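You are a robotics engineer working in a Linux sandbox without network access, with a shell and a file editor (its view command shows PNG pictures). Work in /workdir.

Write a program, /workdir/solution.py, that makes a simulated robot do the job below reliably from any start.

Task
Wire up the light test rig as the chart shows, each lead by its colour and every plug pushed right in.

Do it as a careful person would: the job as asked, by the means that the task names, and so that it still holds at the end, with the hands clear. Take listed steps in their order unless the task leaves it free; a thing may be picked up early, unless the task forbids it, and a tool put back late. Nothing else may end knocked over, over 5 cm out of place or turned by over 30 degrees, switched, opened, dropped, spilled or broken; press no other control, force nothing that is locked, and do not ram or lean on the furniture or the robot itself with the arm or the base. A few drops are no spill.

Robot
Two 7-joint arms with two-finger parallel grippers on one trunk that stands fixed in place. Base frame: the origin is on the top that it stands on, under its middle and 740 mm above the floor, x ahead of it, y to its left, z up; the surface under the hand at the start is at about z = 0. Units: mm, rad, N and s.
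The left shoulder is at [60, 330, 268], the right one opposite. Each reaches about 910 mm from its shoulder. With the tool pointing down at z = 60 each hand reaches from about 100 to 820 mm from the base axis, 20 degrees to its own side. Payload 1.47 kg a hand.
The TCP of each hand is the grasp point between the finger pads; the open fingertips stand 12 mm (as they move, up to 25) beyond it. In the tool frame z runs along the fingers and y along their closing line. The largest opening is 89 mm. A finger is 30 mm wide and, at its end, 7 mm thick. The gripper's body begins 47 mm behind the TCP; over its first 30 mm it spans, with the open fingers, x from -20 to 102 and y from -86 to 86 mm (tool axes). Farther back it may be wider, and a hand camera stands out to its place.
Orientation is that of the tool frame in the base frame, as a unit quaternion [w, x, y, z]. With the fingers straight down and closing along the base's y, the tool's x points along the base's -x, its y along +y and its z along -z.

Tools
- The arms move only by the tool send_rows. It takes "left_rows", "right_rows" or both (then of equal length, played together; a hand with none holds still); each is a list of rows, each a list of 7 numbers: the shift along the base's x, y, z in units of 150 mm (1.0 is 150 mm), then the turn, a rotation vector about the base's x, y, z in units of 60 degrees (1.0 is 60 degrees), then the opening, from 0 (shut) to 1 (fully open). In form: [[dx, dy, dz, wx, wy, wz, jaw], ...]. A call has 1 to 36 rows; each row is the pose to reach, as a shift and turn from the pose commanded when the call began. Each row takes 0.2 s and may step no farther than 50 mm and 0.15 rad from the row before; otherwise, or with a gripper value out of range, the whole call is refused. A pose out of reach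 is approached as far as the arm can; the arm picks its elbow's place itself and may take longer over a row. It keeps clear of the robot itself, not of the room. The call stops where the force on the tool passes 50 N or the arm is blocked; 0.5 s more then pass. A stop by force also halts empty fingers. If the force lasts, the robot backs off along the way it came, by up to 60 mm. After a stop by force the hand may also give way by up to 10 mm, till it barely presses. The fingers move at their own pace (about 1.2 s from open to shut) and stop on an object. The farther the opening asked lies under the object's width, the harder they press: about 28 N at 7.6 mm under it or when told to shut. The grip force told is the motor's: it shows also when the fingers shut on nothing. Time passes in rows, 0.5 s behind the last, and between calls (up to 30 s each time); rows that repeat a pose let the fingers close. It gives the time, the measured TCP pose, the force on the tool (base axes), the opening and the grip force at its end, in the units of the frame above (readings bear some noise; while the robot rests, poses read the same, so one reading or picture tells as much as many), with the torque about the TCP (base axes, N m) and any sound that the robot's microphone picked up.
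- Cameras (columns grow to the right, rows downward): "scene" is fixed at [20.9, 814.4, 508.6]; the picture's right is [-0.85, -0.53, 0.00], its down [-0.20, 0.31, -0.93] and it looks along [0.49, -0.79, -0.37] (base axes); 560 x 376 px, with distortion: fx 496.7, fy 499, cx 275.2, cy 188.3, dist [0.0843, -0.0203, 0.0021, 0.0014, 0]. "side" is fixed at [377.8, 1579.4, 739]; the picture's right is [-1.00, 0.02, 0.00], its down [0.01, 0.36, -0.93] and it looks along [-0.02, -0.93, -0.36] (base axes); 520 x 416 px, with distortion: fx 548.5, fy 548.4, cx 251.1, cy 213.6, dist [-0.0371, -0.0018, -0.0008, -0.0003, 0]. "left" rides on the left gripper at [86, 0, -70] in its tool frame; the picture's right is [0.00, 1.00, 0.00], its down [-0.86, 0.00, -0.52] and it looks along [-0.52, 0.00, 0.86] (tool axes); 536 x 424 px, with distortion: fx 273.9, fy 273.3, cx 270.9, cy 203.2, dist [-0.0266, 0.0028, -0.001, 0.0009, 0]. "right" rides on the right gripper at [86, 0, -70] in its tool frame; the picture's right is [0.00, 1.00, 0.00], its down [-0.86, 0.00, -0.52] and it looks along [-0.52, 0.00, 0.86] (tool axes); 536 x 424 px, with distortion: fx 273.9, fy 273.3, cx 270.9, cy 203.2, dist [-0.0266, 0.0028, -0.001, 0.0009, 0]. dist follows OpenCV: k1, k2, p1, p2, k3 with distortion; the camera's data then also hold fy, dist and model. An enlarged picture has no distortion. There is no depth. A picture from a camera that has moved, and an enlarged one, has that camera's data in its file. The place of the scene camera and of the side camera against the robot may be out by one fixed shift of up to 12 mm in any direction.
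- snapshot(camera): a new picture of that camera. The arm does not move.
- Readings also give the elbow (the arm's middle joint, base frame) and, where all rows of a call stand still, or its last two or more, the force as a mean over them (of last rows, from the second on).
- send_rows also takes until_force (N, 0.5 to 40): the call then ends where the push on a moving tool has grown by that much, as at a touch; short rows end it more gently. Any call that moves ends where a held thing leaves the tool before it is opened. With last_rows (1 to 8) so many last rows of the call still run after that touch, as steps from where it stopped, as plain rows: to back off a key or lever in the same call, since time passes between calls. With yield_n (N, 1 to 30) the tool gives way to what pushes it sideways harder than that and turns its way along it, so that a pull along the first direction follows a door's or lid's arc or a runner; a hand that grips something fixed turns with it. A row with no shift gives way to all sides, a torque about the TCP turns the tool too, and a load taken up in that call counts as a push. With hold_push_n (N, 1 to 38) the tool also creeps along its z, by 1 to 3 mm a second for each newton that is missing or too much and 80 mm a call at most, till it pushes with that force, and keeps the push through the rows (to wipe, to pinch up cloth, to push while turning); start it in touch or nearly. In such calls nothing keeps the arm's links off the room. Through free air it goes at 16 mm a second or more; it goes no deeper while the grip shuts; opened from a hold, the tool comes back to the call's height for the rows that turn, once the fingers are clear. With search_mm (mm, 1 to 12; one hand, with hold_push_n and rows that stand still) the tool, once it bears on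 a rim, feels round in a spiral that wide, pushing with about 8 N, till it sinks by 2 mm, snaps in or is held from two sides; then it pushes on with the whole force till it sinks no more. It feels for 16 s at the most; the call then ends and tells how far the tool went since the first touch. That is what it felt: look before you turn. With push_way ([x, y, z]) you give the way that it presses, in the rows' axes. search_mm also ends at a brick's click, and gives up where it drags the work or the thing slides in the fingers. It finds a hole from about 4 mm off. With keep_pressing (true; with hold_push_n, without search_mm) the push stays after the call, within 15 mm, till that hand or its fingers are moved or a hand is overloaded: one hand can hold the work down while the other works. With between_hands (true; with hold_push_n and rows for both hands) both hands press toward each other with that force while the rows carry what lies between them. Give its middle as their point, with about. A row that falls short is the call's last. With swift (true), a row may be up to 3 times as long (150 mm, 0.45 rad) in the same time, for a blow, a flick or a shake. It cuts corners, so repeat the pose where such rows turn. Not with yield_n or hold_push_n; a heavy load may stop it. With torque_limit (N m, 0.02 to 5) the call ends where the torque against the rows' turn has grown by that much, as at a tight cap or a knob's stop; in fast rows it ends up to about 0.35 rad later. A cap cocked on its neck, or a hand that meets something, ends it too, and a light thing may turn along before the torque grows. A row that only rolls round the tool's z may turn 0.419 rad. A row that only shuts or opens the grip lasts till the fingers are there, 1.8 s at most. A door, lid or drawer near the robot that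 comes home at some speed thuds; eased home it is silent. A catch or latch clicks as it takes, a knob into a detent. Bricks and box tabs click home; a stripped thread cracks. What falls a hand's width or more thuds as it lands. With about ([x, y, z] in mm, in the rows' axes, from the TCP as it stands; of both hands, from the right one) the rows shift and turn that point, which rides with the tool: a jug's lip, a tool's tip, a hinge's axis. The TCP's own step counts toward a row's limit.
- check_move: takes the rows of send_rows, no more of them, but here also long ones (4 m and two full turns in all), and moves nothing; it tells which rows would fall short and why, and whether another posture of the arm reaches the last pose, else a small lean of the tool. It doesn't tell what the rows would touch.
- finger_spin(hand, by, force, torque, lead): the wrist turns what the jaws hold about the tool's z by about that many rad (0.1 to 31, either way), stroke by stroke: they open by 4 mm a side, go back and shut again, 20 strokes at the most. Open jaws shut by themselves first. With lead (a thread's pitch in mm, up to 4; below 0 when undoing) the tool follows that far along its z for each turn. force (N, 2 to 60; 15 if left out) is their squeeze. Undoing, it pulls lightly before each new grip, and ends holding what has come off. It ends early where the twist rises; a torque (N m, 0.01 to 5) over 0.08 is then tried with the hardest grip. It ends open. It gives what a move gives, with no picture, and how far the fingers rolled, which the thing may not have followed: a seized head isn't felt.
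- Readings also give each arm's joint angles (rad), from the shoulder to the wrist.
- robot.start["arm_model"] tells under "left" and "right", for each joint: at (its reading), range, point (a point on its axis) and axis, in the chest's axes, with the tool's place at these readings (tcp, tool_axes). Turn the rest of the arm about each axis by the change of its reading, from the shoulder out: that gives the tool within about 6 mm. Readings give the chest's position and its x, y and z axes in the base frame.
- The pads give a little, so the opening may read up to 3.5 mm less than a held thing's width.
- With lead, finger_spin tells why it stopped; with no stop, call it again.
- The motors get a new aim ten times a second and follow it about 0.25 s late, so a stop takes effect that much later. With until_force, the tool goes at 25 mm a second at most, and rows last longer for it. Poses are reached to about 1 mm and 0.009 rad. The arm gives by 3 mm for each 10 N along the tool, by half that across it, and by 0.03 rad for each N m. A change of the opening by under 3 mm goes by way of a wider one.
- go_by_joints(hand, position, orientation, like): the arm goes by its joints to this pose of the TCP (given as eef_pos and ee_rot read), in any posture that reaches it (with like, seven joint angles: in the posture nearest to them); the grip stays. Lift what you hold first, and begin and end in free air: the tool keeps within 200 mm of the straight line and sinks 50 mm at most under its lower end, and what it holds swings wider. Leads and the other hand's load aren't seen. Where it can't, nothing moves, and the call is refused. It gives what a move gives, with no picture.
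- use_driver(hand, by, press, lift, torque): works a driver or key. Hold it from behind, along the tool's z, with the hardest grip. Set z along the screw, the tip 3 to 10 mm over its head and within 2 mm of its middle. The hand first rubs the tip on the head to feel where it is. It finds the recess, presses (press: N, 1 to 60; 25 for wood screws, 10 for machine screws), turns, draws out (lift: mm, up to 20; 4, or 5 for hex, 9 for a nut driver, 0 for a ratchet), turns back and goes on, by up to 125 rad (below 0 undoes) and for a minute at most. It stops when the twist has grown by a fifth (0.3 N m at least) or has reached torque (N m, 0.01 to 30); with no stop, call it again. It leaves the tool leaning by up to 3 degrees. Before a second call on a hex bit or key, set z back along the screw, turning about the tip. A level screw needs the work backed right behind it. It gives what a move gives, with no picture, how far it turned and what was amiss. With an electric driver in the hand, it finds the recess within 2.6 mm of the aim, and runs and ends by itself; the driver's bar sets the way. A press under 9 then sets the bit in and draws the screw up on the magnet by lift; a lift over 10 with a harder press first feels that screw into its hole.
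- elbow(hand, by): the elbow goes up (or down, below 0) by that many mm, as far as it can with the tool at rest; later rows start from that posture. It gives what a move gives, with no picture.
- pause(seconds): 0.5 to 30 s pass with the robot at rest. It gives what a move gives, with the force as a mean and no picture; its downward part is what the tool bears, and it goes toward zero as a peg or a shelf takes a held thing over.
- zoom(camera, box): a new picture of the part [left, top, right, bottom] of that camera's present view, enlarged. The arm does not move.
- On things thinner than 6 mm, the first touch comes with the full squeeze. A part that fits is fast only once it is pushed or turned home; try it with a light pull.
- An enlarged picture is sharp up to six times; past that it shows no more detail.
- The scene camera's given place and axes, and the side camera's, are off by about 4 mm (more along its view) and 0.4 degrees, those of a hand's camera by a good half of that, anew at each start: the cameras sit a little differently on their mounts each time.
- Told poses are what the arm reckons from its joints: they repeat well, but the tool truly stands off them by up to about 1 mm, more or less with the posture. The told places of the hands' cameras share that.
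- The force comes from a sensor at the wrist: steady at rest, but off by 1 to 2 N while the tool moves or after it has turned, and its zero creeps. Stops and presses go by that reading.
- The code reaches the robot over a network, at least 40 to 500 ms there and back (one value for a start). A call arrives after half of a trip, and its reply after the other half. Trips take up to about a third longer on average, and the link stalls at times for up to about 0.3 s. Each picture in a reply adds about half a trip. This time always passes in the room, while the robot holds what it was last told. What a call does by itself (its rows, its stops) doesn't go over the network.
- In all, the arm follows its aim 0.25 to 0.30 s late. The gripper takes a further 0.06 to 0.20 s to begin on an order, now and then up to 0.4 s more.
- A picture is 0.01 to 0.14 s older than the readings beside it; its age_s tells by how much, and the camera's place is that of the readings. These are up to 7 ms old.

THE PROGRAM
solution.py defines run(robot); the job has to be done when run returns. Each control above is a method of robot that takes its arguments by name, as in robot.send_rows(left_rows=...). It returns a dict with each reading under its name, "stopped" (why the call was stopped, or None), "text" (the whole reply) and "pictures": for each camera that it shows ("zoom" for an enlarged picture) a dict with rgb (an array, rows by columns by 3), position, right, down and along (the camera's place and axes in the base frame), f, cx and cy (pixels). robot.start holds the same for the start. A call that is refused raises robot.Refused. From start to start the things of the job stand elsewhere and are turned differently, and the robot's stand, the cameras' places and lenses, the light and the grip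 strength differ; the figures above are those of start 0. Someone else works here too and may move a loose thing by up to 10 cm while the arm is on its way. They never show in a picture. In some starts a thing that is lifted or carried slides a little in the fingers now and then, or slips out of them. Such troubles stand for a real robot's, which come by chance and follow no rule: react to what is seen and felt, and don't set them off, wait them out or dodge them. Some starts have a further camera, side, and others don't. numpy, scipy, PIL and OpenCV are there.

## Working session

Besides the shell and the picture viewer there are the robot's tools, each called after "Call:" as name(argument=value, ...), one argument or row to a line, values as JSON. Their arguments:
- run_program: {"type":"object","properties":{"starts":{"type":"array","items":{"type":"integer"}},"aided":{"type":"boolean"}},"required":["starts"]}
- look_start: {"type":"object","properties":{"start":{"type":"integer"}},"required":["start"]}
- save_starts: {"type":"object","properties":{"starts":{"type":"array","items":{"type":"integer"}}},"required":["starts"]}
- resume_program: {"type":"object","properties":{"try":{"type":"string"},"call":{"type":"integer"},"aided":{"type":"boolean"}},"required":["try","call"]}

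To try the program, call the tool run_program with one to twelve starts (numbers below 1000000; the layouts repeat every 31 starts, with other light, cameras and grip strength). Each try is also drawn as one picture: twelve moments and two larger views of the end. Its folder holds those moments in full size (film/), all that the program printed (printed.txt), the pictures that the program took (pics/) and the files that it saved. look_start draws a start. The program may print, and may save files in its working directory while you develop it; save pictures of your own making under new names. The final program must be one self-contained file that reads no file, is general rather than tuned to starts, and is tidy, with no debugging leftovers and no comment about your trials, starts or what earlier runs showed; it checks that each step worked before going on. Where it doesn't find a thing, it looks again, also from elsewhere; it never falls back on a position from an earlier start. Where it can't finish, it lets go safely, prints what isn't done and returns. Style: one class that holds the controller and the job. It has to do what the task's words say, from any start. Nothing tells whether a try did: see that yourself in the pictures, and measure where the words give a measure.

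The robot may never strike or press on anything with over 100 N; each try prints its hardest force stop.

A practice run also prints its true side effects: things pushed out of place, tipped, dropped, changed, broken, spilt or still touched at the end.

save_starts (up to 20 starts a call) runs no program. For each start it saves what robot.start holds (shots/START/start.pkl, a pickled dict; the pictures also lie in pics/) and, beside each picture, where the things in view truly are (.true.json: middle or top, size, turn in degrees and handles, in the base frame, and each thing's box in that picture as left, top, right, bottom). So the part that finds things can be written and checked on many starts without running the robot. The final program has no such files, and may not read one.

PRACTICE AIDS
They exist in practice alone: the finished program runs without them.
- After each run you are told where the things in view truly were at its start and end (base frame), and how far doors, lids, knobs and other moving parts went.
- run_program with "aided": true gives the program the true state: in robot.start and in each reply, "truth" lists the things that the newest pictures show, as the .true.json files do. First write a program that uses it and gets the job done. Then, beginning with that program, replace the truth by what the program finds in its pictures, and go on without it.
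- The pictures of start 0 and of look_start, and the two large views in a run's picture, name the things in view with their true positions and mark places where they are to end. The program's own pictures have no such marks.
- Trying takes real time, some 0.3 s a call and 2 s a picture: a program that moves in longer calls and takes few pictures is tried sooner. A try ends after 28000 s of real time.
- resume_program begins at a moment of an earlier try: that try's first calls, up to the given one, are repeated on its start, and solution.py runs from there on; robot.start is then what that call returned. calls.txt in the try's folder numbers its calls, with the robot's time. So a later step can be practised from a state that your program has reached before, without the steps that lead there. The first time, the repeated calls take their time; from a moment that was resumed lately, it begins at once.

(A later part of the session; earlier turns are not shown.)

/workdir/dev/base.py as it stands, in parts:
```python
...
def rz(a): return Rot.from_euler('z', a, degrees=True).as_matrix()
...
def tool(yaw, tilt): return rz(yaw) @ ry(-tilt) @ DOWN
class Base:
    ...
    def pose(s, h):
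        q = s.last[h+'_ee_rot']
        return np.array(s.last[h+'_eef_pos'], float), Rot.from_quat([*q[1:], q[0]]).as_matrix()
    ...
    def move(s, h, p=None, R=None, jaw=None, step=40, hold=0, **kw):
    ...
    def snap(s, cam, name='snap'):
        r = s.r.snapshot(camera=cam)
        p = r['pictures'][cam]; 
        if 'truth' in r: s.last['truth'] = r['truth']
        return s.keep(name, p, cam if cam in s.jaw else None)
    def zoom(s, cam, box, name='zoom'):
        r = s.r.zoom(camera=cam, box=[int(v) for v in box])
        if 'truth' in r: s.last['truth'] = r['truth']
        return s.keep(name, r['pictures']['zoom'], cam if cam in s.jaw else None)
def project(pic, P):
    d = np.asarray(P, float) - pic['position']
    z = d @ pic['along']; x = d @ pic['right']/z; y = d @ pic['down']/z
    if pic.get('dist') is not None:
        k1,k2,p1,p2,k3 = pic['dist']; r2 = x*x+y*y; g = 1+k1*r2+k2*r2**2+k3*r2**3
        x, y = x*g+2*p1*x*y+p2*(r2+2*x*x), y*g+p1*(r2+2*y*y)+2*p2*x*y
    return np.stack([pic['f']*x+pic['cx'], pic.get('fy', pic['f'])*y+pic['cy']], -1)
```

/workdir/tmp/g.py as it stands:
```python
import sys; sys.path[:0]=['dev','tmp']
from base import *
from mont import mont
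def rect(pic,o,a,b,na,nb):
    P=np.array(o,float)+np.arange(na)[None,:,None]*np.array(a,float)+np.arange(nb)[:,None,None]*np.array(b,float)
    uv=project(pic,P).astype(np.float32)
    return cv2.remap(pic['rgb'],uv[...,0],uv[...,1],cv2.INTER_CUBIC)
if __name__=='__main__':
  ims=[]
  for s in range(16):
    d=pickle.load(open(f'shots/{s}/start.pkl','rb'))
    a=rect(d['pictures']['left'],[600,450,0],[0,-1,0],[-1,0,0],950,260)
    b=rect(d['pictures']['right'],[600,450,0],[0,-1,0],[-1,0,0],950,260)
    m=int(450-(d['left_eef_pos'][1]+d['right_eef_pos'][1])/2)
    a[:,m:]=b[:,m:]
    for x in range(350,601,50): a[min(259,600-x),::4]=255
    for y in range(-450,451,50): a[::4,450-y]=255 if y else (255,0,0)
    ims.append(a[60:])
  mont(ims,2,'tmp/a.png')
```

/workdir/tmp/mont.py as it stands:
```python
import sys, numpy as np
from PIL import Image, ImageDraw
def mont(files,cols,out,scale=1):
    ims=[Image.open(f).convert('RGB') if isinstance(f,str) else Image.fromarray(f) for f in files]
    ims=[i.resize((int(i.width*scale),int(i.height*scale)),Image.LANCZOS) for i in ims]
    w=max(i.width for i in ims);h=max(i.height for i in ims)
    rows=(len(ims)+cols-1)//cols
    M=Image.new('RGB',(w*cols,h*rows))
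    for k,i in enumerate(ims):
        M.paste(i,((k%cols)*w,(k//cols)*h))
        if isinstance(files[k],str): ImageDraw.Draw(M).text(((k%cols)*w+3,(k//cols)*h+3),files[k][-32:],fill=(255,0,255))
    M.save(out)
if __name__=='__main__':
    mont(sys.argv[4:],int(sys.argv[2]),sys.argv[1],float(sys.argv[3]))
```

```bash
cd /workdir; cat dev/base.py > solution.py; cat >> solution.py <<'E'
def run(robot):
    b = Base(robot)
    b.move('left', [280,200,150], tool(0,0))
    b.move('right', [280,-130,260], tool(-120,0))
    b.move('right', [280,-130,260], tool(-270,0))
    b.move('right', [280,-50,260], tool(-270,58.87))
    def look(name):
        p = b.snap('right',name)
        u,v = project(p,b.pose('left')[0]+[0,0,90]); b.zoom('right',[u-120,v-95,u+120,v+95],name)
    b.move('left', jaw=0.16, hold=3); look('side14')
    p = b.snap('right'); u,v = project(p,b.pose('left')[0]); b.zoom('right',[u-45,v-36,u+45,v+36],'sidetip')
    b.move('left', R=tool(90,0)); look('front14')
    b.zoom('right',[u-45,v-36,u+45,v+36],'fronttip')
    b.move('left', jaw=0.34, hold=3); look('front30')
    b.move('left', jaw=0.7, hold=3); look('front62')
    b.move('left', [280,200,300], tool(220,10))
    b.snap('left','mast')
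    b.zoom('side',[60,100,260,260]); b.zoom('side',[280,100,480,260])
E
```

```text
(no output)
```

Call:
run_program(
  starts=[0],
  aided=true,
)

```text
start 0: the program ran to its end; ended at 30 s after 23 calls; force stops 0; side effects: none; picture: runs/004_start0/film.png
truly, at the start (base frame, mm): red lead middle [250.0, -282.0, 3.0]; red plug middle [225.0, -178.0, 7.0], turned 2.0 degrees; red plug middle [265.0, -176.0, 7.0], turned 3.0 degrees; yellow lead middle [316.0, 85.0, 3.0]; yellow plug middle [315.0, -22.0, 7.0], turned 10.0 degrees; yellow plug middle [354.0, -15.0, 7.0], turned -160.0 degrees; blue lead middle [378.0, -256.0, 3.0]; blue plug middle [363.0, -148.0, 7.0], turned 179.0 degrees; blue plug middle [403.0, -150.0, 7.0], turned -3.0 degrees; black lead middle [188.0, 113.0, 2.0]; black plug middle [229.0, -51.0, 7.0], turned 21.0 degrees; black plug middle [266.0, -36.0, 7.0], turned 21.0 degrees
truly, at the end (base frame, mm): red lead middle [250.0, -282.0, 3.0]; red plug middle [225.0, -178.0, 7.0], turned 2.0 degrees; red plug middle [265.0, -176.0, 7.0], turned 3.0 degrees; yellow lead middle [316.0, 85.0, 3.0]; yellow plug middle [315.0, -22.0, 7.0], turned 10.0 degrees; yellow plug middle [354.0, -15.0, 7.0], turned -160.0 degrees; blue lead middle [378.0, -256.0, 3.0]; blue plug middle [363.0, -148.0, 7.0], turned 179.0 degrees; blue plug middle [403.0, -150.0, 7.0], turned -3.0 degrees; black lead middle [188.0, 113.0, 2.0]; black plug middle [229.0, -51.0, 7.0], turned 21.0 degrees; black plug middle [266.0, -36.0, 7.0], turned 21.0 degrees; red link plug middle [275.0, 458.0, 26.0], turned -90.0 degrees; red link plug middle [225.0, 458.0, 26.0], turned -90.0 degrees; cartridge fuse middle [329.0,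 454.0, 19.0], turned -90.0 degrees; cartridge fuse middle [374.0, 454.0, 19.0], turned -90.0 degrees
t=1.8 left to [280 200 150] err [ 0.   0.3 -0.5] rot [0. 0. 0.] F [-0.3, -0.2, 0.6] T [0.04, -0.04, 0.0] w 88.8 g 0.1 stop None q [0.918, -0.74, -0.396, 2.857, -0.312, 1.007, -2.351]
t=5.9 right to [ 280 -130  260] err [-0.8  0.1 -0.3] rot [-0.16  0.04  0.26] F [0.9, 4.1, -1.7] T [-0.62, 0.1, 0.03] w 88.8 g 0.0 stop None q [0.635, -0.625, 0.086, 2.501, 0.051, 1.267, -0.361]
t=10.8 right to [ 280 -130  260] err [ 0.9 -0.4  0. ] rot [ 0.    0.   -0.16] F [0.9, 3.4, -1.5] T [-0.52, 0.09, 0.03] w 88.8 g 0.0 stop None q [0.024, -0.75, 0.552, 2.484, 0.375, 1.347, 1.934]
t=13.0 right to [280 -50 260] err [0.1 0.6 0.3] rot [-0.26 -0.02 -0.29] F [2.8, 4.5, -2.9] T [0.03, 0.2, 0.41] w 88.8 g 0.1 stop None q [0.34, -0.778, 0.131, 2.871, 1.325, 1.002, 1.26]
t=15.5 left to [280.1 200.2 150. ] err [ 0.1  0.  -0.1] rot [0. 0. 0.] F [0.2, 0.3, 0.6] T [-0.03, 0.02, -0.01] w 14.4 g 0.2 stop None q [0.918, -0.74, -0.396, 2.855, -0.312, 1.007, -2.351]
t=19.6 left to [280.2 200.2 149.9] err [ 0.1 -0.8 -0.4] rot [0.24 0.24 0.32] F [-0.1, 0.1, 0.1] T [-0.04, 0.06, 0.0] w 14.4 g 0.1 stop None q [0.59, -0.684, -0.056, 2.861, -0.044, 0.969, -0.995]
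t=22.1 left to [280.3 199.4 149.5] err [ 0.   0.  -0.1] rot [-0.08 -0.08 -0.16] F [0.1, 0.1, 0.3] T [-0.03, 0.1, -0.01] w 30.4 g 0.0 stop None q [0.59, -0.684, -0.058, 2.861, -0.044, 0.969, -0.998]
t=24.7 left to [280.3 199.4 149.4] err [-0.1 -0.1  1.1] rot [0. 0. 0.] F [-0.1, 0.4, 0.4] T [-0.08, 0.06, -0.01] w 62.4 g 0.0 stop None q [0.59, -0.686, -0.058, 2.859, -0.044, 0.972, -0.998]
t=29.4 left to [280 200 300] err [-0.5  0.5 -0.6] rot [ 0.07  0.03 -0.23] F [-0.4, 0.4, 0.5] T [-0.08, 0.02, 0.0] w 62.4 g 0.1 stop None q [0.038, -0.744, 0.243, 2.428, 0.298, 1.557, 0.883]
```

```bash
cd /workdir; ls runs/004_start0; cat > tmp/g2.py <<'E'
import sys,glob; sys.path[:0]=['dev','tmp']
from g import *
L=lambda n: pickle.load(open(glob.glob(f'runs/004_start0/{n:03d}*.pkl')[0],'rb'))
def grid(pic,o,span,res,st,y=200):
    n=int(span/res)
    a=rect(pic,[o[0]-span/2,y,o[1]+span/2],[res,0,0],[0,0,-res],n,n)
    a=(255*(a/255.)**0.6).astype(np.uint8)
    for k in np.arange(0,span,st):
        a[int(k/res),::4]=(255,0,0); a[::4,int(k/res)]=(255,0,0)
        cv2.putText(a,str(int(o[1]+span/2-k-150)),(0,int(k/res)),0,0.35,(255,255,0)); cv2.putText(a,str(int(k-span/2)),(int(k/res),n-3),0,0.35,(255,255,0))
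    return a
ims=[grid(L(n),(280,250),280,0.5,20) for n in (1,5,8,10)]+[grid(L(n),(280,160),80,1/7,10,y) for n,y in ((3,190),(6,188))]
mont(ims,3,'tmp/a.png')
mont([L(n)['rgb'] for n in (11,12,13)],3,'tmp/b.png')
E
python3 tmp/g2.py
```

```text
000_side14.pkl
001_side14.pkl
002_snap.pkl
003_sidetip.pkl
004_front14.pkl
005_front14.pkl
006_fronttip.pkl
007_front30.pkl
008_front30.pkl
009_front62.pkl
010_front62.pkl
011_mast.pkl
012_zoom.pkl
013_zoom.pkl
calls.txt
film
film.png
pics
printed.txt
solution.py
```

View /workdir/tmp/a.png

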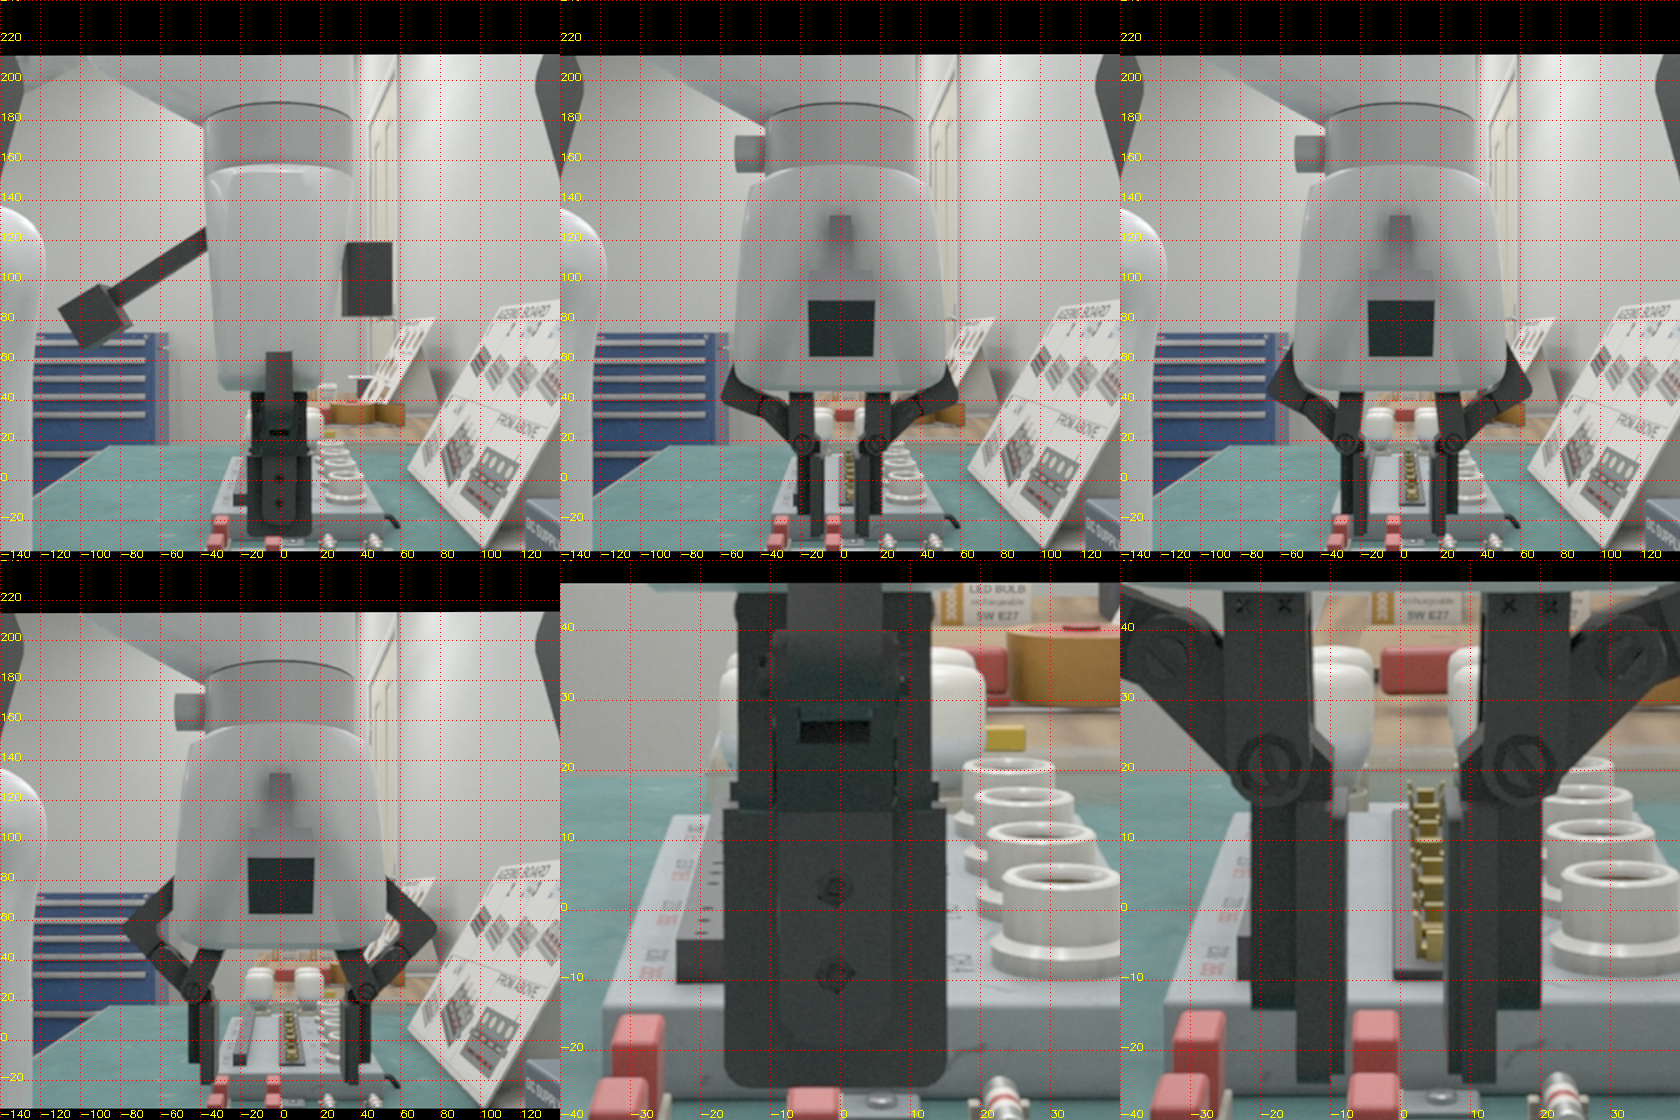

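View /workdir/tmp/b.png

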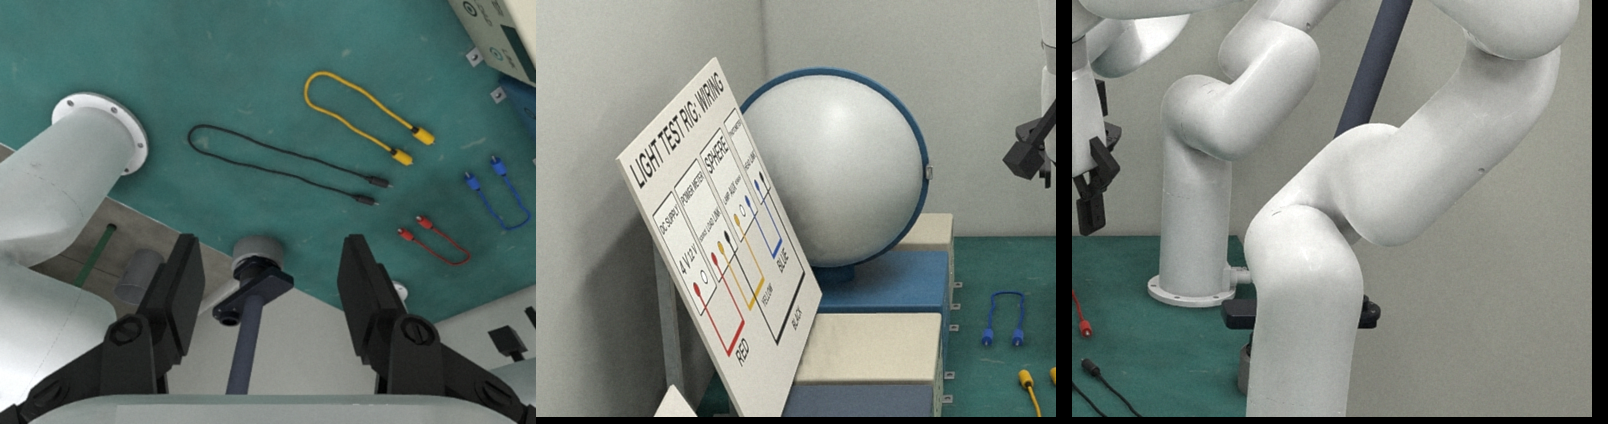

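```bash
cd /workdir; cat >> dev/base.py <<'E'
def rays(pic, uv):
    uv = np.asarray(uv, float)
    K = np.array([[pic['f'],0,pic['cx']],[0,pic.get('fy',pic['f']),pic['cy']],[0,0,1]])
    xy = cv2.undistortPoints(uv.reshape(-1,1,2), K, pic.get('dist')).reshape(uv.shape)
    d = xy[...,:1]*pic['right']+xy[...,1:]*pic['down']+pic['along']
    return d/np.linalg.norm(d,axis=-1,keepdims=True)
def tri(obs):
    A=np.zeros((3,3));B=np.zeros(3)
    for pic,uv in obs:
        d=rays(pic,uv);M=np.eye(3)-np.outer(d,d);A+=M;B+=M@pic['position']
    return np.linalg.solve(A,B)
def onplane(pic,uv,ax,val):
    d=rays(pic,uv); return pic['position']+d*((val-pic['position'][ax])/d[...,ax])[...,None]
def rect(pic,o,a,b,na,nb):
    P=np.array(o,float)+np.arange(na)[None,:,None]*np.array(a,float)+np.arange(nb)[:,None,None]*np.array(b,float)
    uv=project(pic,P).astype(np.float32)
    return cv2.remap(pic['rgb'],uv[...,0],uv[...,1],cv2.INTER_CUBIC)
E
cat > tmp/g3.py <<'E'
import sys,glob; sys.path[:0]=['dev','tmp']
from g import *
np.set_printoptions(precision=1,suppress=True)
L=lambda n,r='002': pickle.load(open(glob.glob(f'runs/{r}_start0/{n:03d}*.pkl')[0],'rb'))
print('SOURCE',tri([(L(0),(864-560,448-424)),(L(3),(1463-1120,985-848))]))
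print('LOAD',tri([(L(0),(798.5-560,448-424)),(L(4),(417,134))]))
X=455
for n,uv in ((2,(1011-560,986-848)),(3,(343,137)),(4,(417,134)),(4,(50,133)),(10,(448,994-848)),(10,(83,996-848)),(11,(748-536,999-848)),(12,(1275-1072,998-848))):
    print(n,onplane(L(n),uv,0,X))
ims=[]
for n in (0,1,9):
    a=rect(L(n),[X,400,130],[0,-.5,0],[0,0,-.5],1700,300); a=(255*(a/255.)**0.6).astype(np.uint8)
    for y in range(-440,401,20): a[::5,(400-y)*2]=(255,0,0); cv2.putText(a,str(y),((400-y)*2,297),0,0.3,(255,255,0))
    for z in range(0,121,20): a[(130-z)*2,::5]=(255,0,0)
    ims.append(a)
mont(ims,1,'tmp/a.png')
s=L(12,'004')
for nm,uv in dict(latch=(932-536,172),top=(822-536,68),bottom=(830-536,267),facetop=(947-536,310)).items(): print(nm,onplane(s,uv,1,-120))
print('bar',tri([(L(11,'004'),(276,262)),(L(13,'004'),(1224-1072,303))]), onplane(L(13,'004'),(1224-1072,303),1,0),onplane(L(13,'004'),(1224-1072,327),1,15),onplane(L(13,'004'),(1238-1072,385),1,0),onplane(L(13,'004'),(1240-1072,352),1,0), onplane(L(13,'004'),(1345-1072,120),1,0), onplane(L(13,'004'),(1382-1072,3),1,0))
st=pickle.load(open('shots/0/start.pkl','rb'))['pictures']
for nm,a,b in (('chart bl',(1043-560,582-424),(76,264)),('chart br',(745-560,580-424),(246,179)),('chart tr',(760-560,758-424),(202,37)),('dot0',(1001-560,686-424),(55.5,150.5)),('dot9',(774-560,686-424),(213,106.5))):
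    print(nm,tri([(L(0),a),(st['scene'],b)]))
E
python3 tmp/g3.py
```

```text
SOURCE [458.3 160.2  38.3]
LOAD [458.8  99.5  37.8]
2 [455.  249.7  39.6]
3 [455.  160.   39.4]
4 [455.  100.   39.1]
4 [455.   39.6  39.1]
10 [455.  -60.3  41.5]
10 [ 455.  -120.    41.8]
11 [ 455.  -179.6   42. ]
12 [ 455.  -288.7   42.1]
latch [ 470.6 -120.   251.7]
top [ 599.8 -120.   382.3]
bottom [ 603.2 -120.   127.3]
facetop [ 456.  -120.    67.5]
bar [ 93.6  43.9 122.7] [ 75.    0.  120.9] [76.1 15.  95.8] [51.4  0.  12.2] [51.7  0.  56.5] [-51.5   0.  345.6] [-81.1   0.  478.9]
chart bl [602.3 429.5 134.1]
chart br [603.7   5.7 130.5]
chart tr [706.7   4.6 417. ]
dot0 [657.3 397.2 287.9]
dot9 [660.4  37.1 286.8]
```

View /workdir/tmp/a.png

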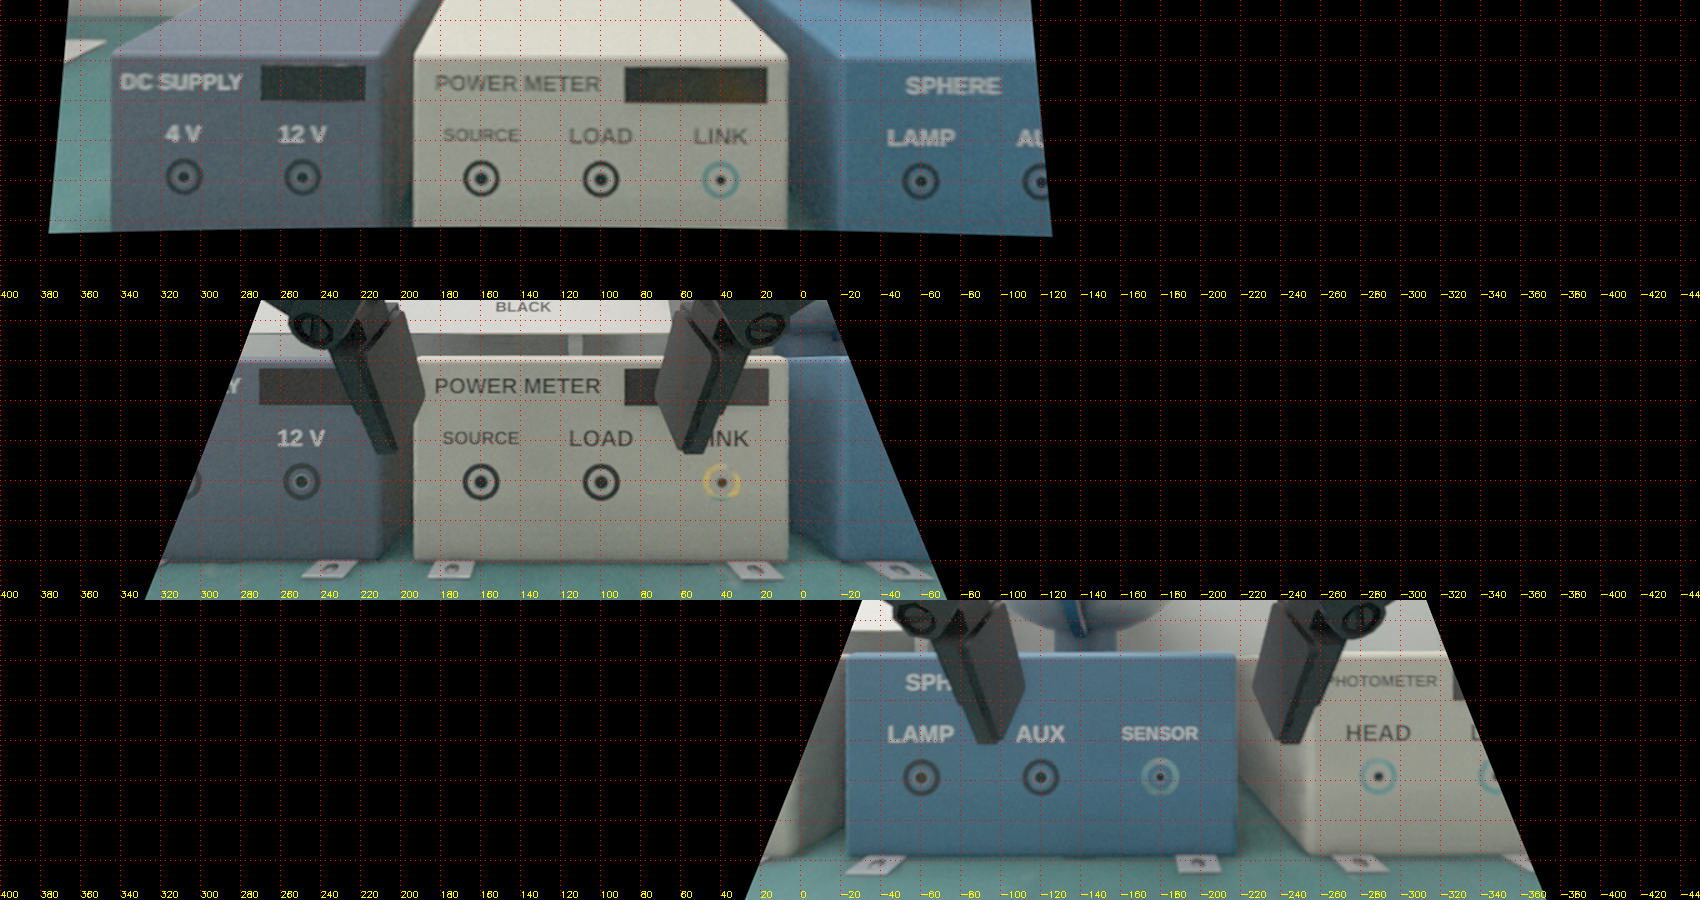

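```bash
cd /workdir; cat dev/base.py > solution.py; cat >> solution.py <<'E'
def plugs(b,name):
    for t in b.last['truth']:
        if t['name'].startswith(name): print('    ',t['name'],t['centre'],t.get('yaw'),t.get('tilt'))
def run(robot):
    b = Base(robot)
    print(type(robot.start['truth']))
    b.move('right', [250,-400,330], tool(0,0))
    R = tool(93,5); d = rz(93)[:,0]
    g = np.array([265,-176,7.]) - 7*d
    tcp = g - 19.5*R[:,2]
    b.move('left', tcp+[0,0,100], R, jaw=0.36)
    b.move('left', tcp+[0,0,25], R)
    b.snap('left','pre')
    b.move('left', tcp+[0,0,-4], R, step=5, until_force=4)
    b.move('left', b.pose('left')[0]+[0,0,1], R)
    b.snap('left','down')
    b.move('left', jaw=0)
    b.snap('left','shut')
    b.move('left', tcp+[0,0,120], R)
    p = b.snap('left','up'); plugs(b,'red p')
    u,v = project(p,b.pose('left')[0]+R@[-10,0,20]); box=[u-45,v-36,u+45,v+36]
    b.zoom('left',box); b.zoom('side',[170,100,370,260])
    b.move('left', [265,-183,300], R);  b.zoom('side',[170,100,370,260]); plugs(b,'red p')
    b.move('left', [265,-183,450], R);  b.zoom('side',[130,40,410,260]); plugs(b,'red p')
    R = tool(0,5)
    b.move('left', [300,100,450], R);  b.zoom('side',[130,60,410,300]); plugs(b,'red p')
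    b.move('left', [300,100,350], R, step=20);  b.snap('scene'); plugs(b,'red p')
    tcp = np.array([456-21,160,40.]) - 19.5*R[:,2]
    b.move('left', tcp+[-40,0,50], R, step=25);  b.snap('scene'); plugs(b,'red p')
    b.move('left', tcp+[-14,0,0], R); b.move('left', tcp+[-14,0,0], R)
    b.snap('left'); b.zoom('left',box); plugs(b,'red p')
    for k in range(-10,5,2):
        r=b.move('left', tcp+[k,0,0], R, step=1); 
        if 'sound' in r['text']: print(r['text'][-200:])
        if r['left_force'][0]<-22: break
    b.zoom('left',box); plugs(b,'red p')
    r=b.move('left', jaw=0.3); b.zoom('left',box); plugs(b,'red p')
    b.move('left', tcp+[-10,0,80], R); b.snap('left');b.snap('scene'); plugs(b,'red p')
E
```

```text
(no output)
```

Call:
run_program(
  starts=[0],
  aided=true,
)

```text
start 0: the program ran to its end; ended at 38 s after 41 calls; force stops 0; side effects: none; picture: runs/005_start0/film.png
truly, at the start (base frame, mm): red lead middle [250.0, -282.0, 3.0]; red plug middle [225.0, -178.0, 7.0], turned 2.0 degrees; red plug middle [265.0, -176.0, 7.0], turned 3.0 degrees; yellow lead middle [316.0, 85.0, 3.0]; yellow plug middle [315.0, -22.0, 7.0], turned 10.0 degrees; yellow plug middle [354.0, -15.0, 7.0], turned -160.0 degrees; blue lead middle [378.0, -256.0, 3.0]; blue plug middle [363.0, -148.0, 7.0], turned 179.0 degrees; blue plug middle [403.0, -150.0, 7.0], turned -3.0 degrees; black lead middle [188.0, 113.0, 2.0]; black plug middle [229.0, -51.0, 7.0], turned 21.0 degrees; black plug middle [266.0, -36.0, 7.0], turned 21.0 degrees
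truly, at the end (base frame, mm): red lead middle [250.0, -282.0, 3.0]; red plug middle [225.0, -178.0, 7.0], turned 2.0 degrees; red plug middle [265.0, -176.0, 7.0], turned 3.0 degrees; yellow lead middle [316.0, 85.0, 3.0]; yellow plug middle [315.0, -22.0, 7.0], turned 10.0 degrees; yellow plug middle [354.0, -15.0, 7.0], turned -160.0 degrees; blue lead middle [378.0, -256.0, 3.0]; blue plug middle [363.0, -148.0, 7.0], turned 179.0 degrees; blue plug middle [403.0, -150.0, 7.0], turned -3.0 degrees; black lead middle [188.0, 113.0, 2.0]; black plug middle [229.0, -51.0, 7.0], turned 21.0 degrees; black plug middle [266.0, -36.0, 7.0], turned 21.0 degrees; cartridge fuse middle [374.0, 454.0, 19.0], turned -90.0 degrees; cartridge fuse middle [329.0, 454.0, 19.0], turned -90.0 degrees; red link plug middle [275.0, 458.0, 26.0], turned -90.0 degrees; red link plug middle [225.0, 458.0, 26.0], turned -90.0 degrees
.3 160.   59.4] err [-0.2 -0.2 -0.1] rot [-0.09  0.07 -0.46] F [0.1, -0.5, -0.2] T [0.1, -0.06, 0.01] w 0.0 g 22.9 stop None q [1.115, 0.056, -0.654, 2.578, -0.005, 0.442, -2.681]
     red plug [225.0, -178.0, 7.0] 2.0 90
     red plug [265.0, -176.0, 7.0] 3.0 90
t=25.9 left to [423.3 160.   59.4] err [ 0.3  0.  -0.3] rot [ 0.23 -0.27  0.01] F [-0.1, -0.3, 0.2] T [0.06, -0.08, 0.01] w 0.0 g 22.7 stop None q [1.114, 0.068, -0.654, 2.569, -0.007, 0.436, -2.672]
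t=27.0 left to [425.3 160.   59.4] err [-0.4 -0.7 -0. ] rot [-0.12  0.07  0.11] F [0.0, -0.5, 0.2] T [0.08, -0.07, 0.02] w 0.0 g 22.4 stop None q [1.108, 0.075, -0.651, 2.56, 0.019, 0.445, -2.697]
t=28.3 left to [427.3 160.   59.4] err [0.4 1.1 0.7] rot [-0.12  0.07  0.11] F [0.2, -0.9, 0.5] T [0.15, -0.03, 0.02] w 0.0 g 22.6 stop None q [1.103, 0.077, -0.651, 2.553, 0.023, 0.449, -2.707]
t=29.5 left to [429.3 160.   59.4] err [-0.1 -0.1 -0.5] rot [-0.    0.07  0.11] F [0.1, -0.4, 0.1] T [0.07, -0.04, 0.02] w 0.0 g 22.8 stop None q [1.101, 0.089, -0.646, 2.546, 0.038, 0.447, -2.716]
t=30.8 left to [431.3 160.   59.4] err [-0.4 -0.1 -0.6] rot [ 0.24 -0.04 -0.22] F [-0.1, -0.8, -0.1] T [0.13, -0.08, 0.02] w 0.0 g 22.7 stop None q [1.1, 0.093, -0.646, 2.543, 0.033, 0.445, -2.717]
t=32.1 left to [433.3 160.   59.4] err [ 0.2 -0.1  0.8] rot [ 0.12 -0.04 -0.22] F [-0.1, -0.4, 0.4] T [0.07, -0.07, 0.02] w 0.0 g 23.0 stop None q [1.096, 0.096, -0.646, 2.534, 0.038, 0.452, -2.724]
t=33.2 left to [435.3 160.   59.4] err [-0.4 -0.4 -0. ] rot [ 0.1  -0.16  0.35] F [0.0, -0.8, 0.2] T [0.14, -0.06, 0.02] w 0.0 g 22.5 stop None q [1.094, 0.105, -0.644, 2.529, 0.047, 0.45, -2.723]
t=34.5 left to [437.3 160.   59.4] err [ 0.6 -0.3 -0. ] rot [-0.22  0.3  -0.24] F [0.0, -0.4, -0.1] T [0.07, -0.07, 0.02] w 0.0 g 22.3 stop None q [1.082, 0.113, -0.635, 2.517, 0.077, 0.459, -2.761]
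     red plug [225.0, -178.0, 7.0] 2.0 90
     red plug [265.0, -176.0, 7.0] 3.0 90
t=36.2 left to [437.9 159.7  59.4] err [ 0.   0.1 -0.1] rot [ 0.11 -0.    0.  ] F [0.1, -0.5, -0.3] T [0.09, -0.05, 0.02] w 26.8 g 0.1 stop None q [1.082, 0.113, -0.635, 2.517, 0.077, 0.459, -2.761]
     red plug [225.0, -178.0, 7.0] 2.0 90
     red plug [265.0, -176.0, 7.0] 3.0 90
t=37.7 left to [423.3 160.  139.4] err [ 0.3  0.2 -0. ] rot [-0.24 -0.04  0.33] F [-0.1, -0.4, -0.1] T [0.06, -0.07, 0.01] w 26.8 g 0.1 stop None q [1.141, -0.194, -0.691, 2.498, -0.237, 0.728, -2.508]
     red plug [225.0, -178.0, 7.0] 2.0 90
     red plug [265.0, -176.0, 7.0] 3.0 90
```

```bash
cd /workdir; python3 tmp/mont.py tmp/a.png 4 0.85 $(ls runs/005_start0/pics/*.png | tail -n +5)
```

```text
(no output)
```

View /workdir/tmp/a.png

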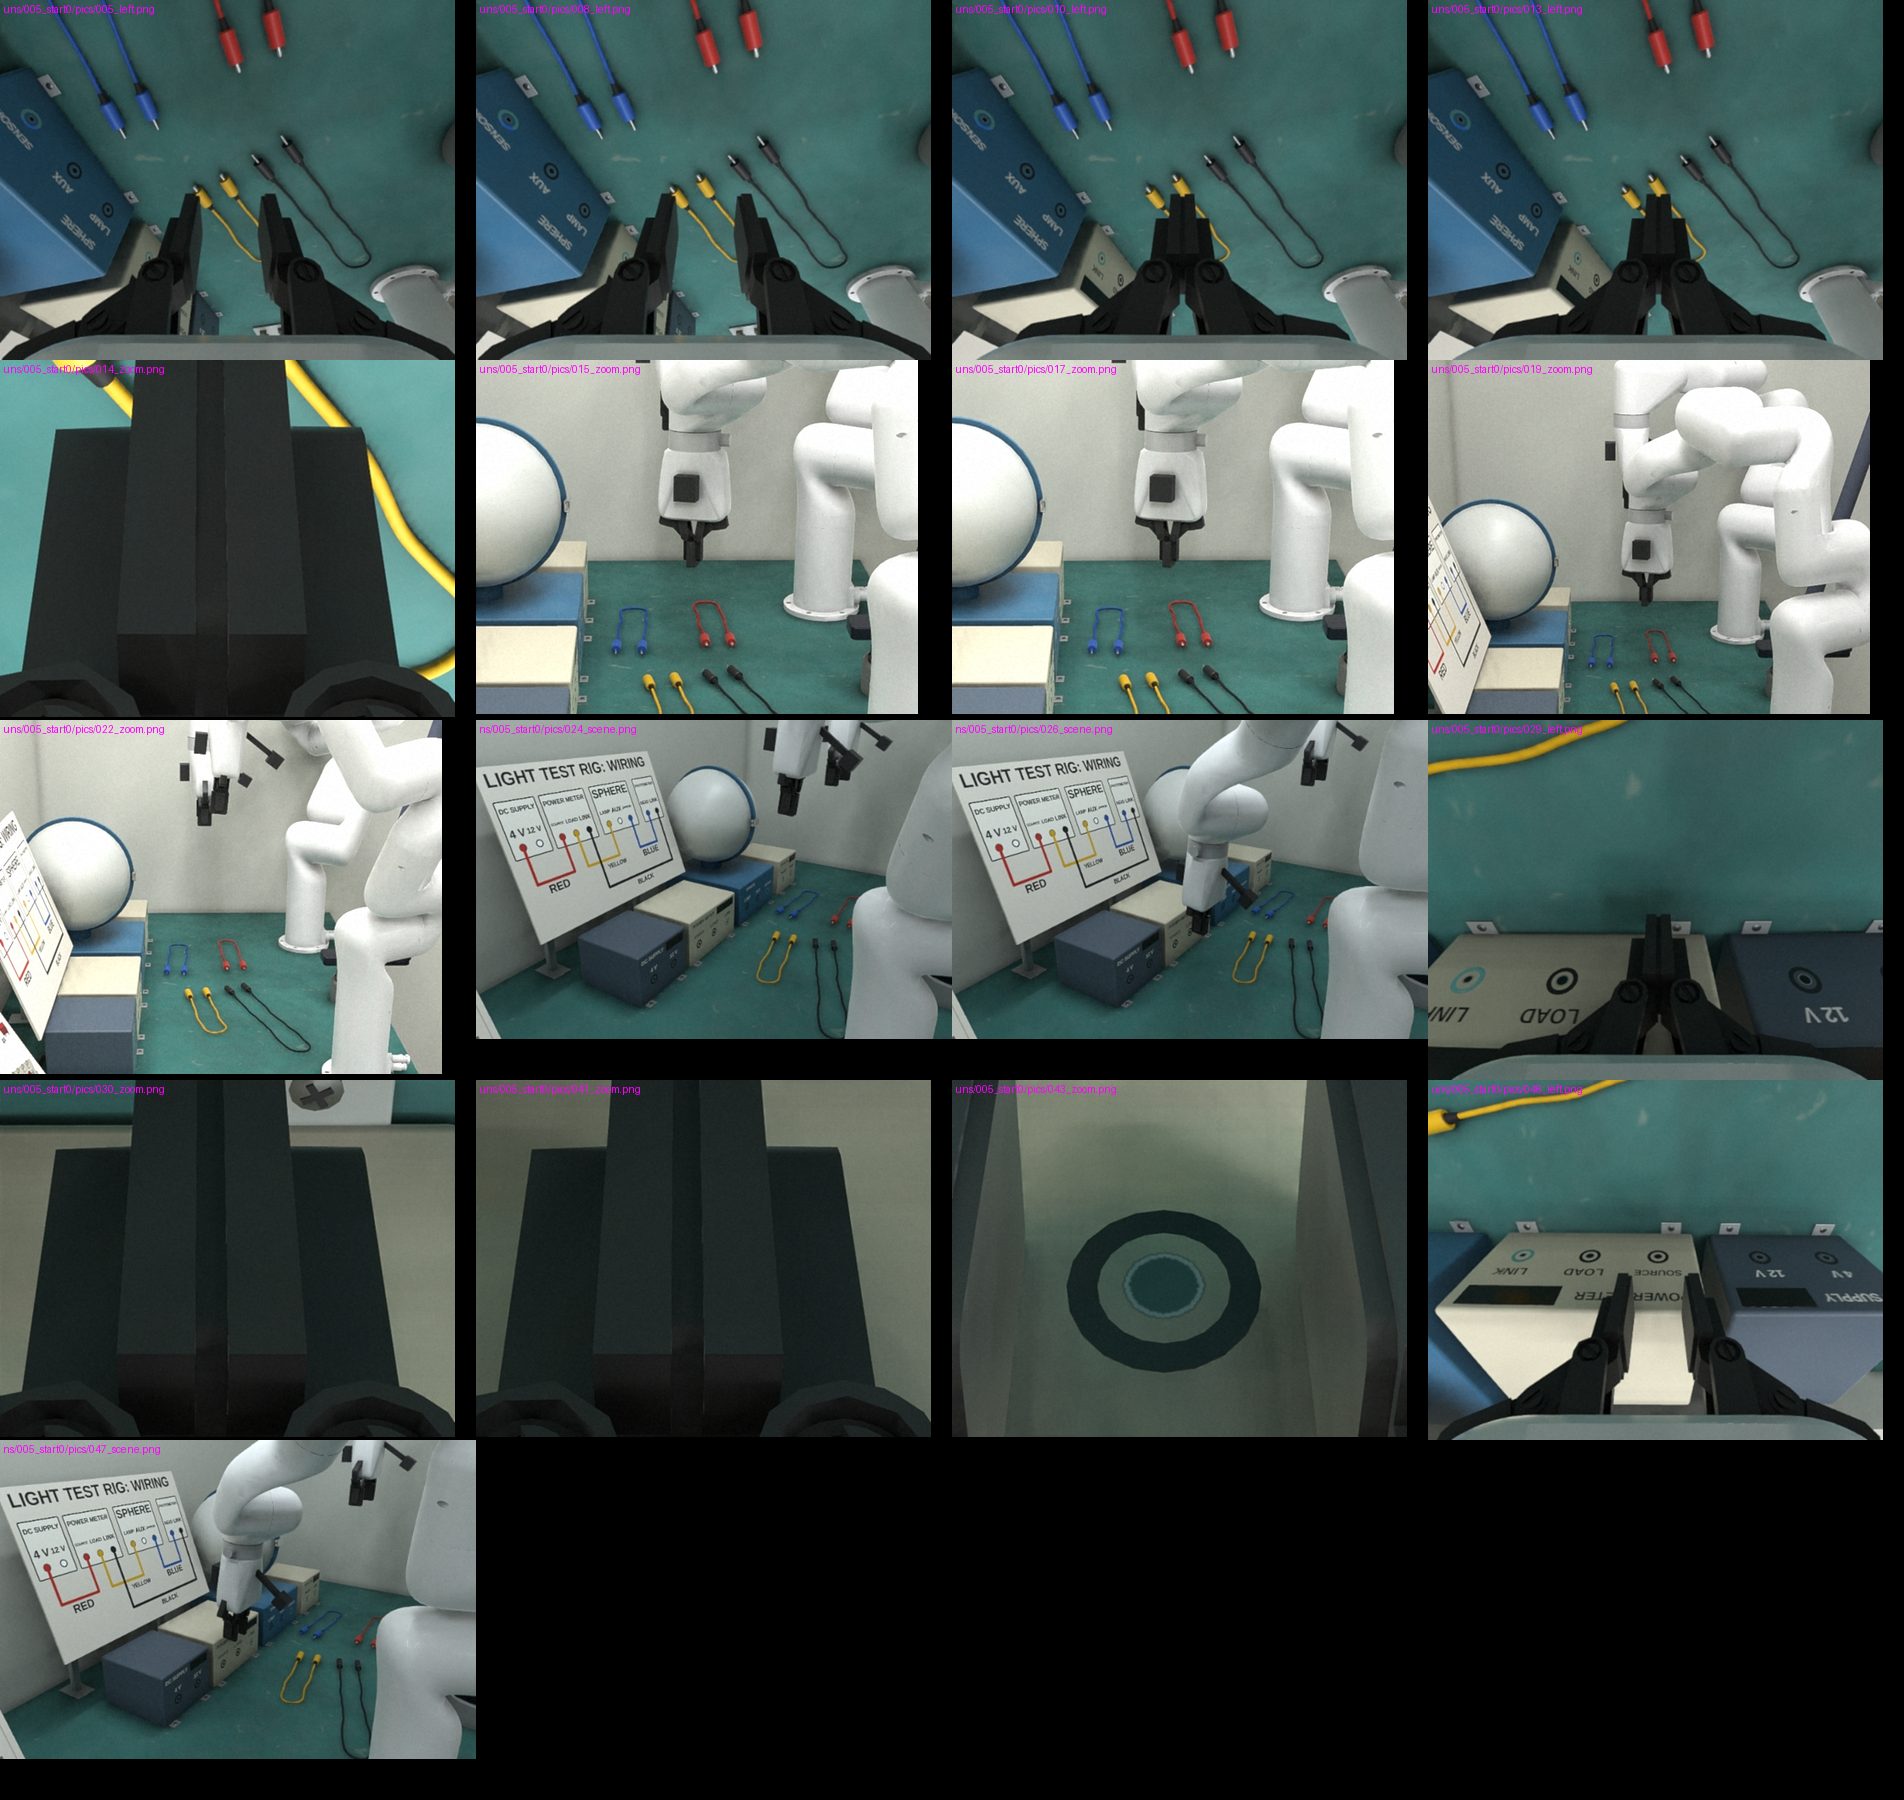

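```bash
cd /workdir; grep -v "red plug" runs/005_start0/printed.txt | head -16
```

```text
<class 'list'>
t=2.8 right to [ 250 -400  330] err [ 67.6 148.1  17.2] rot [-0.23 -0.34  0.34] F [0.0, -0.1, 0.0] T [0.01, 0.0, 0.0] w 88.8 g 0.1 stop stopped in row 4 (right hand): the arm was blocked (forearm on something outside); the commanded pose is now the measured one q [0.93, -0.798, -0.389, 2.293, -0.281, 1.604, -2.505]
t=5.7 left to [ 265.5 -184.7  126.4] err [22.9 69.2 50.1] rot [ -0.6    1.07 -20.45] F [-0.1, 0.1, 0.6] T [-0.04, 0.04, -0.01] w 31.6 g 0.2 stop None q [1.136, 0.201, -0.026, 1.934, -0.038, 1.073, -0.747]
t=6.5 left to [ 265.5 -184.7   51.4] err [ 22.2  68.7 124.2] rot [ -0.76   1.08 -20.62] F [0.0, 0.1, 0.6] T [-0.04, 0.07, -0.01] w 31.6 g 0.1 stop None q [1.138, 0.201, -0.024, 1.936, -0.038, 1.07, -0.747]
t=7.6 left to [ 265.5 -184.7   22.4] err [ 22.6  68.  153.2] rot [ -0.76   1.08 -20.62] F [0.0, -0.2, -0.3] T [0.05, -0.01, 0.0] w 31.6 g 0.1 stop None q [1.136, 0.204, -0.024, 1.932, -0.038, 1.07, -0.747]
t=8.5 left to [ 288.1 -116.7  176.6] err [ 0.  0. -1.] rot [ -0.76   1.08 -20.62] F [0.0, -0.3, -0.2] T [0.04, 0.01, 0.01] w 31.6 g 0.2 stop None q [1.136, 0.204, -0.024, 1.932, -0.038, 1.07, -0.747]
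t=10.2 left to [ 288.1 -116.7  175.6] err [0. 0. 0.] rot [0. 0. 0.] F [-0.1, -0.3, -0.2] T [0.04, 0.0, 0.0] w 0.0 g 22.9 stop None q [1.136, 0.204, -0.024, 1.932, -0.038, 1.07, -0.747]
t=11.2 left to [ 265.5 -184.7  146.4] err [22.6 68.  29.2] rot [ -0.76   1.08 -20.62] F [-0.2, 0.0, 0.0] T [0.01, -0.03, 0.01] w 0.0 g 22.9 stop None q [1.136, 0.204, -0.024, 1.932, -0.038, 1.07, -0.747]
t=12.7 left to [ 265 -183  300] err [  23.1   66.3 -124.4] rot [ -0.76   1.08 -20.62] F [0.0, -0.1, 0.1] T [0.02, 0.0, 0.0] w 0.0 g 22.6 stop None q [1.136, 0.204, -0.024, 1.932, -0.038, 1.07, -0.747]
t=13.8 left to [ 265 -183  450] err [  23.1   66.3 -274.4] rot [ -0.76   1.08 -20.62] F [-0.1, -0.1, 0.0] T [0.02, -0.03, 0.0] w 0.0 g 22.7 stop None q [1.136, 0.204, -0.024, 1.932, -0.038, 1.07, -0.747]
t=16.7 left to [300 100 450] err [ 0.   0.5 -0.8] rot [-0.35 -0.16  0.1 ] F [0.0, -0.8, -0.4] T [0.12, -0.05, 0.01] w 0.0 g 23.1 stop None q [1.166, -0.482, -0.232, 1.854, -0.178, 1.698, -2.211]
t=18.6 left to [300 100 350] err [ 0.2 -0.2  0.5] rot [0.22 0.07 0.24] F [0.4, -0.5, 0.1] T [0.1, -0.01, 0.02] w 0.0 g 22.8 stop None q [1.175, -0.564, -0.262, 2.197, -0.213, 1.449, -2.169]
t=21.7 left to [393.3 160.  109.4] err [ 0.7  0.1 -0. ] rot [-0.12  0.07  0.11] F [0.0, -0.3, 0.4] T [0.05, -0.06, 0.02] w 0.0 g 22.5 stop None q [1.087, -0.201, -0.618, 2.616, -0.262, 0.63, -2.457]
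t=23.0 left to [419.3 160.   59.4] err [-0.8  0.3  0.4] rot [-0.12  0.19  0.11] F [-0.1, -0.5, -0.1] T [0.07, -0.09, 0.02] w 0.0 g 22.6 stop None q [1.117, 0.052, -0.658, 2.58, -0.01, 0.445, -2.669]
t=23.8 left to [419.3 160.   59.4] err [-0.2 -0.2 -0.1] rot [-0.09  0.07 -0.46] F [0.1, -0.5, -0.2] T [0.1, -0.06, 0.01] w 0.0 g 22.9 stop None q [1.115, 0.056, -0.654, 2.578, -0.005, 0.442, -2.681]
t=25.9 left to [423.3 160.   59.4] err [ 0.3  0.  -0.3] rot [ 0.23 -0.27  0.01] F [-0.1, -0.3, 0.2] T [0.06, -0.08, 0.01] w 0.0 g 22.7 stop None q [1.114, 0.068, -0.654, 2.569, -0.007, 0.436, -2.672]
```

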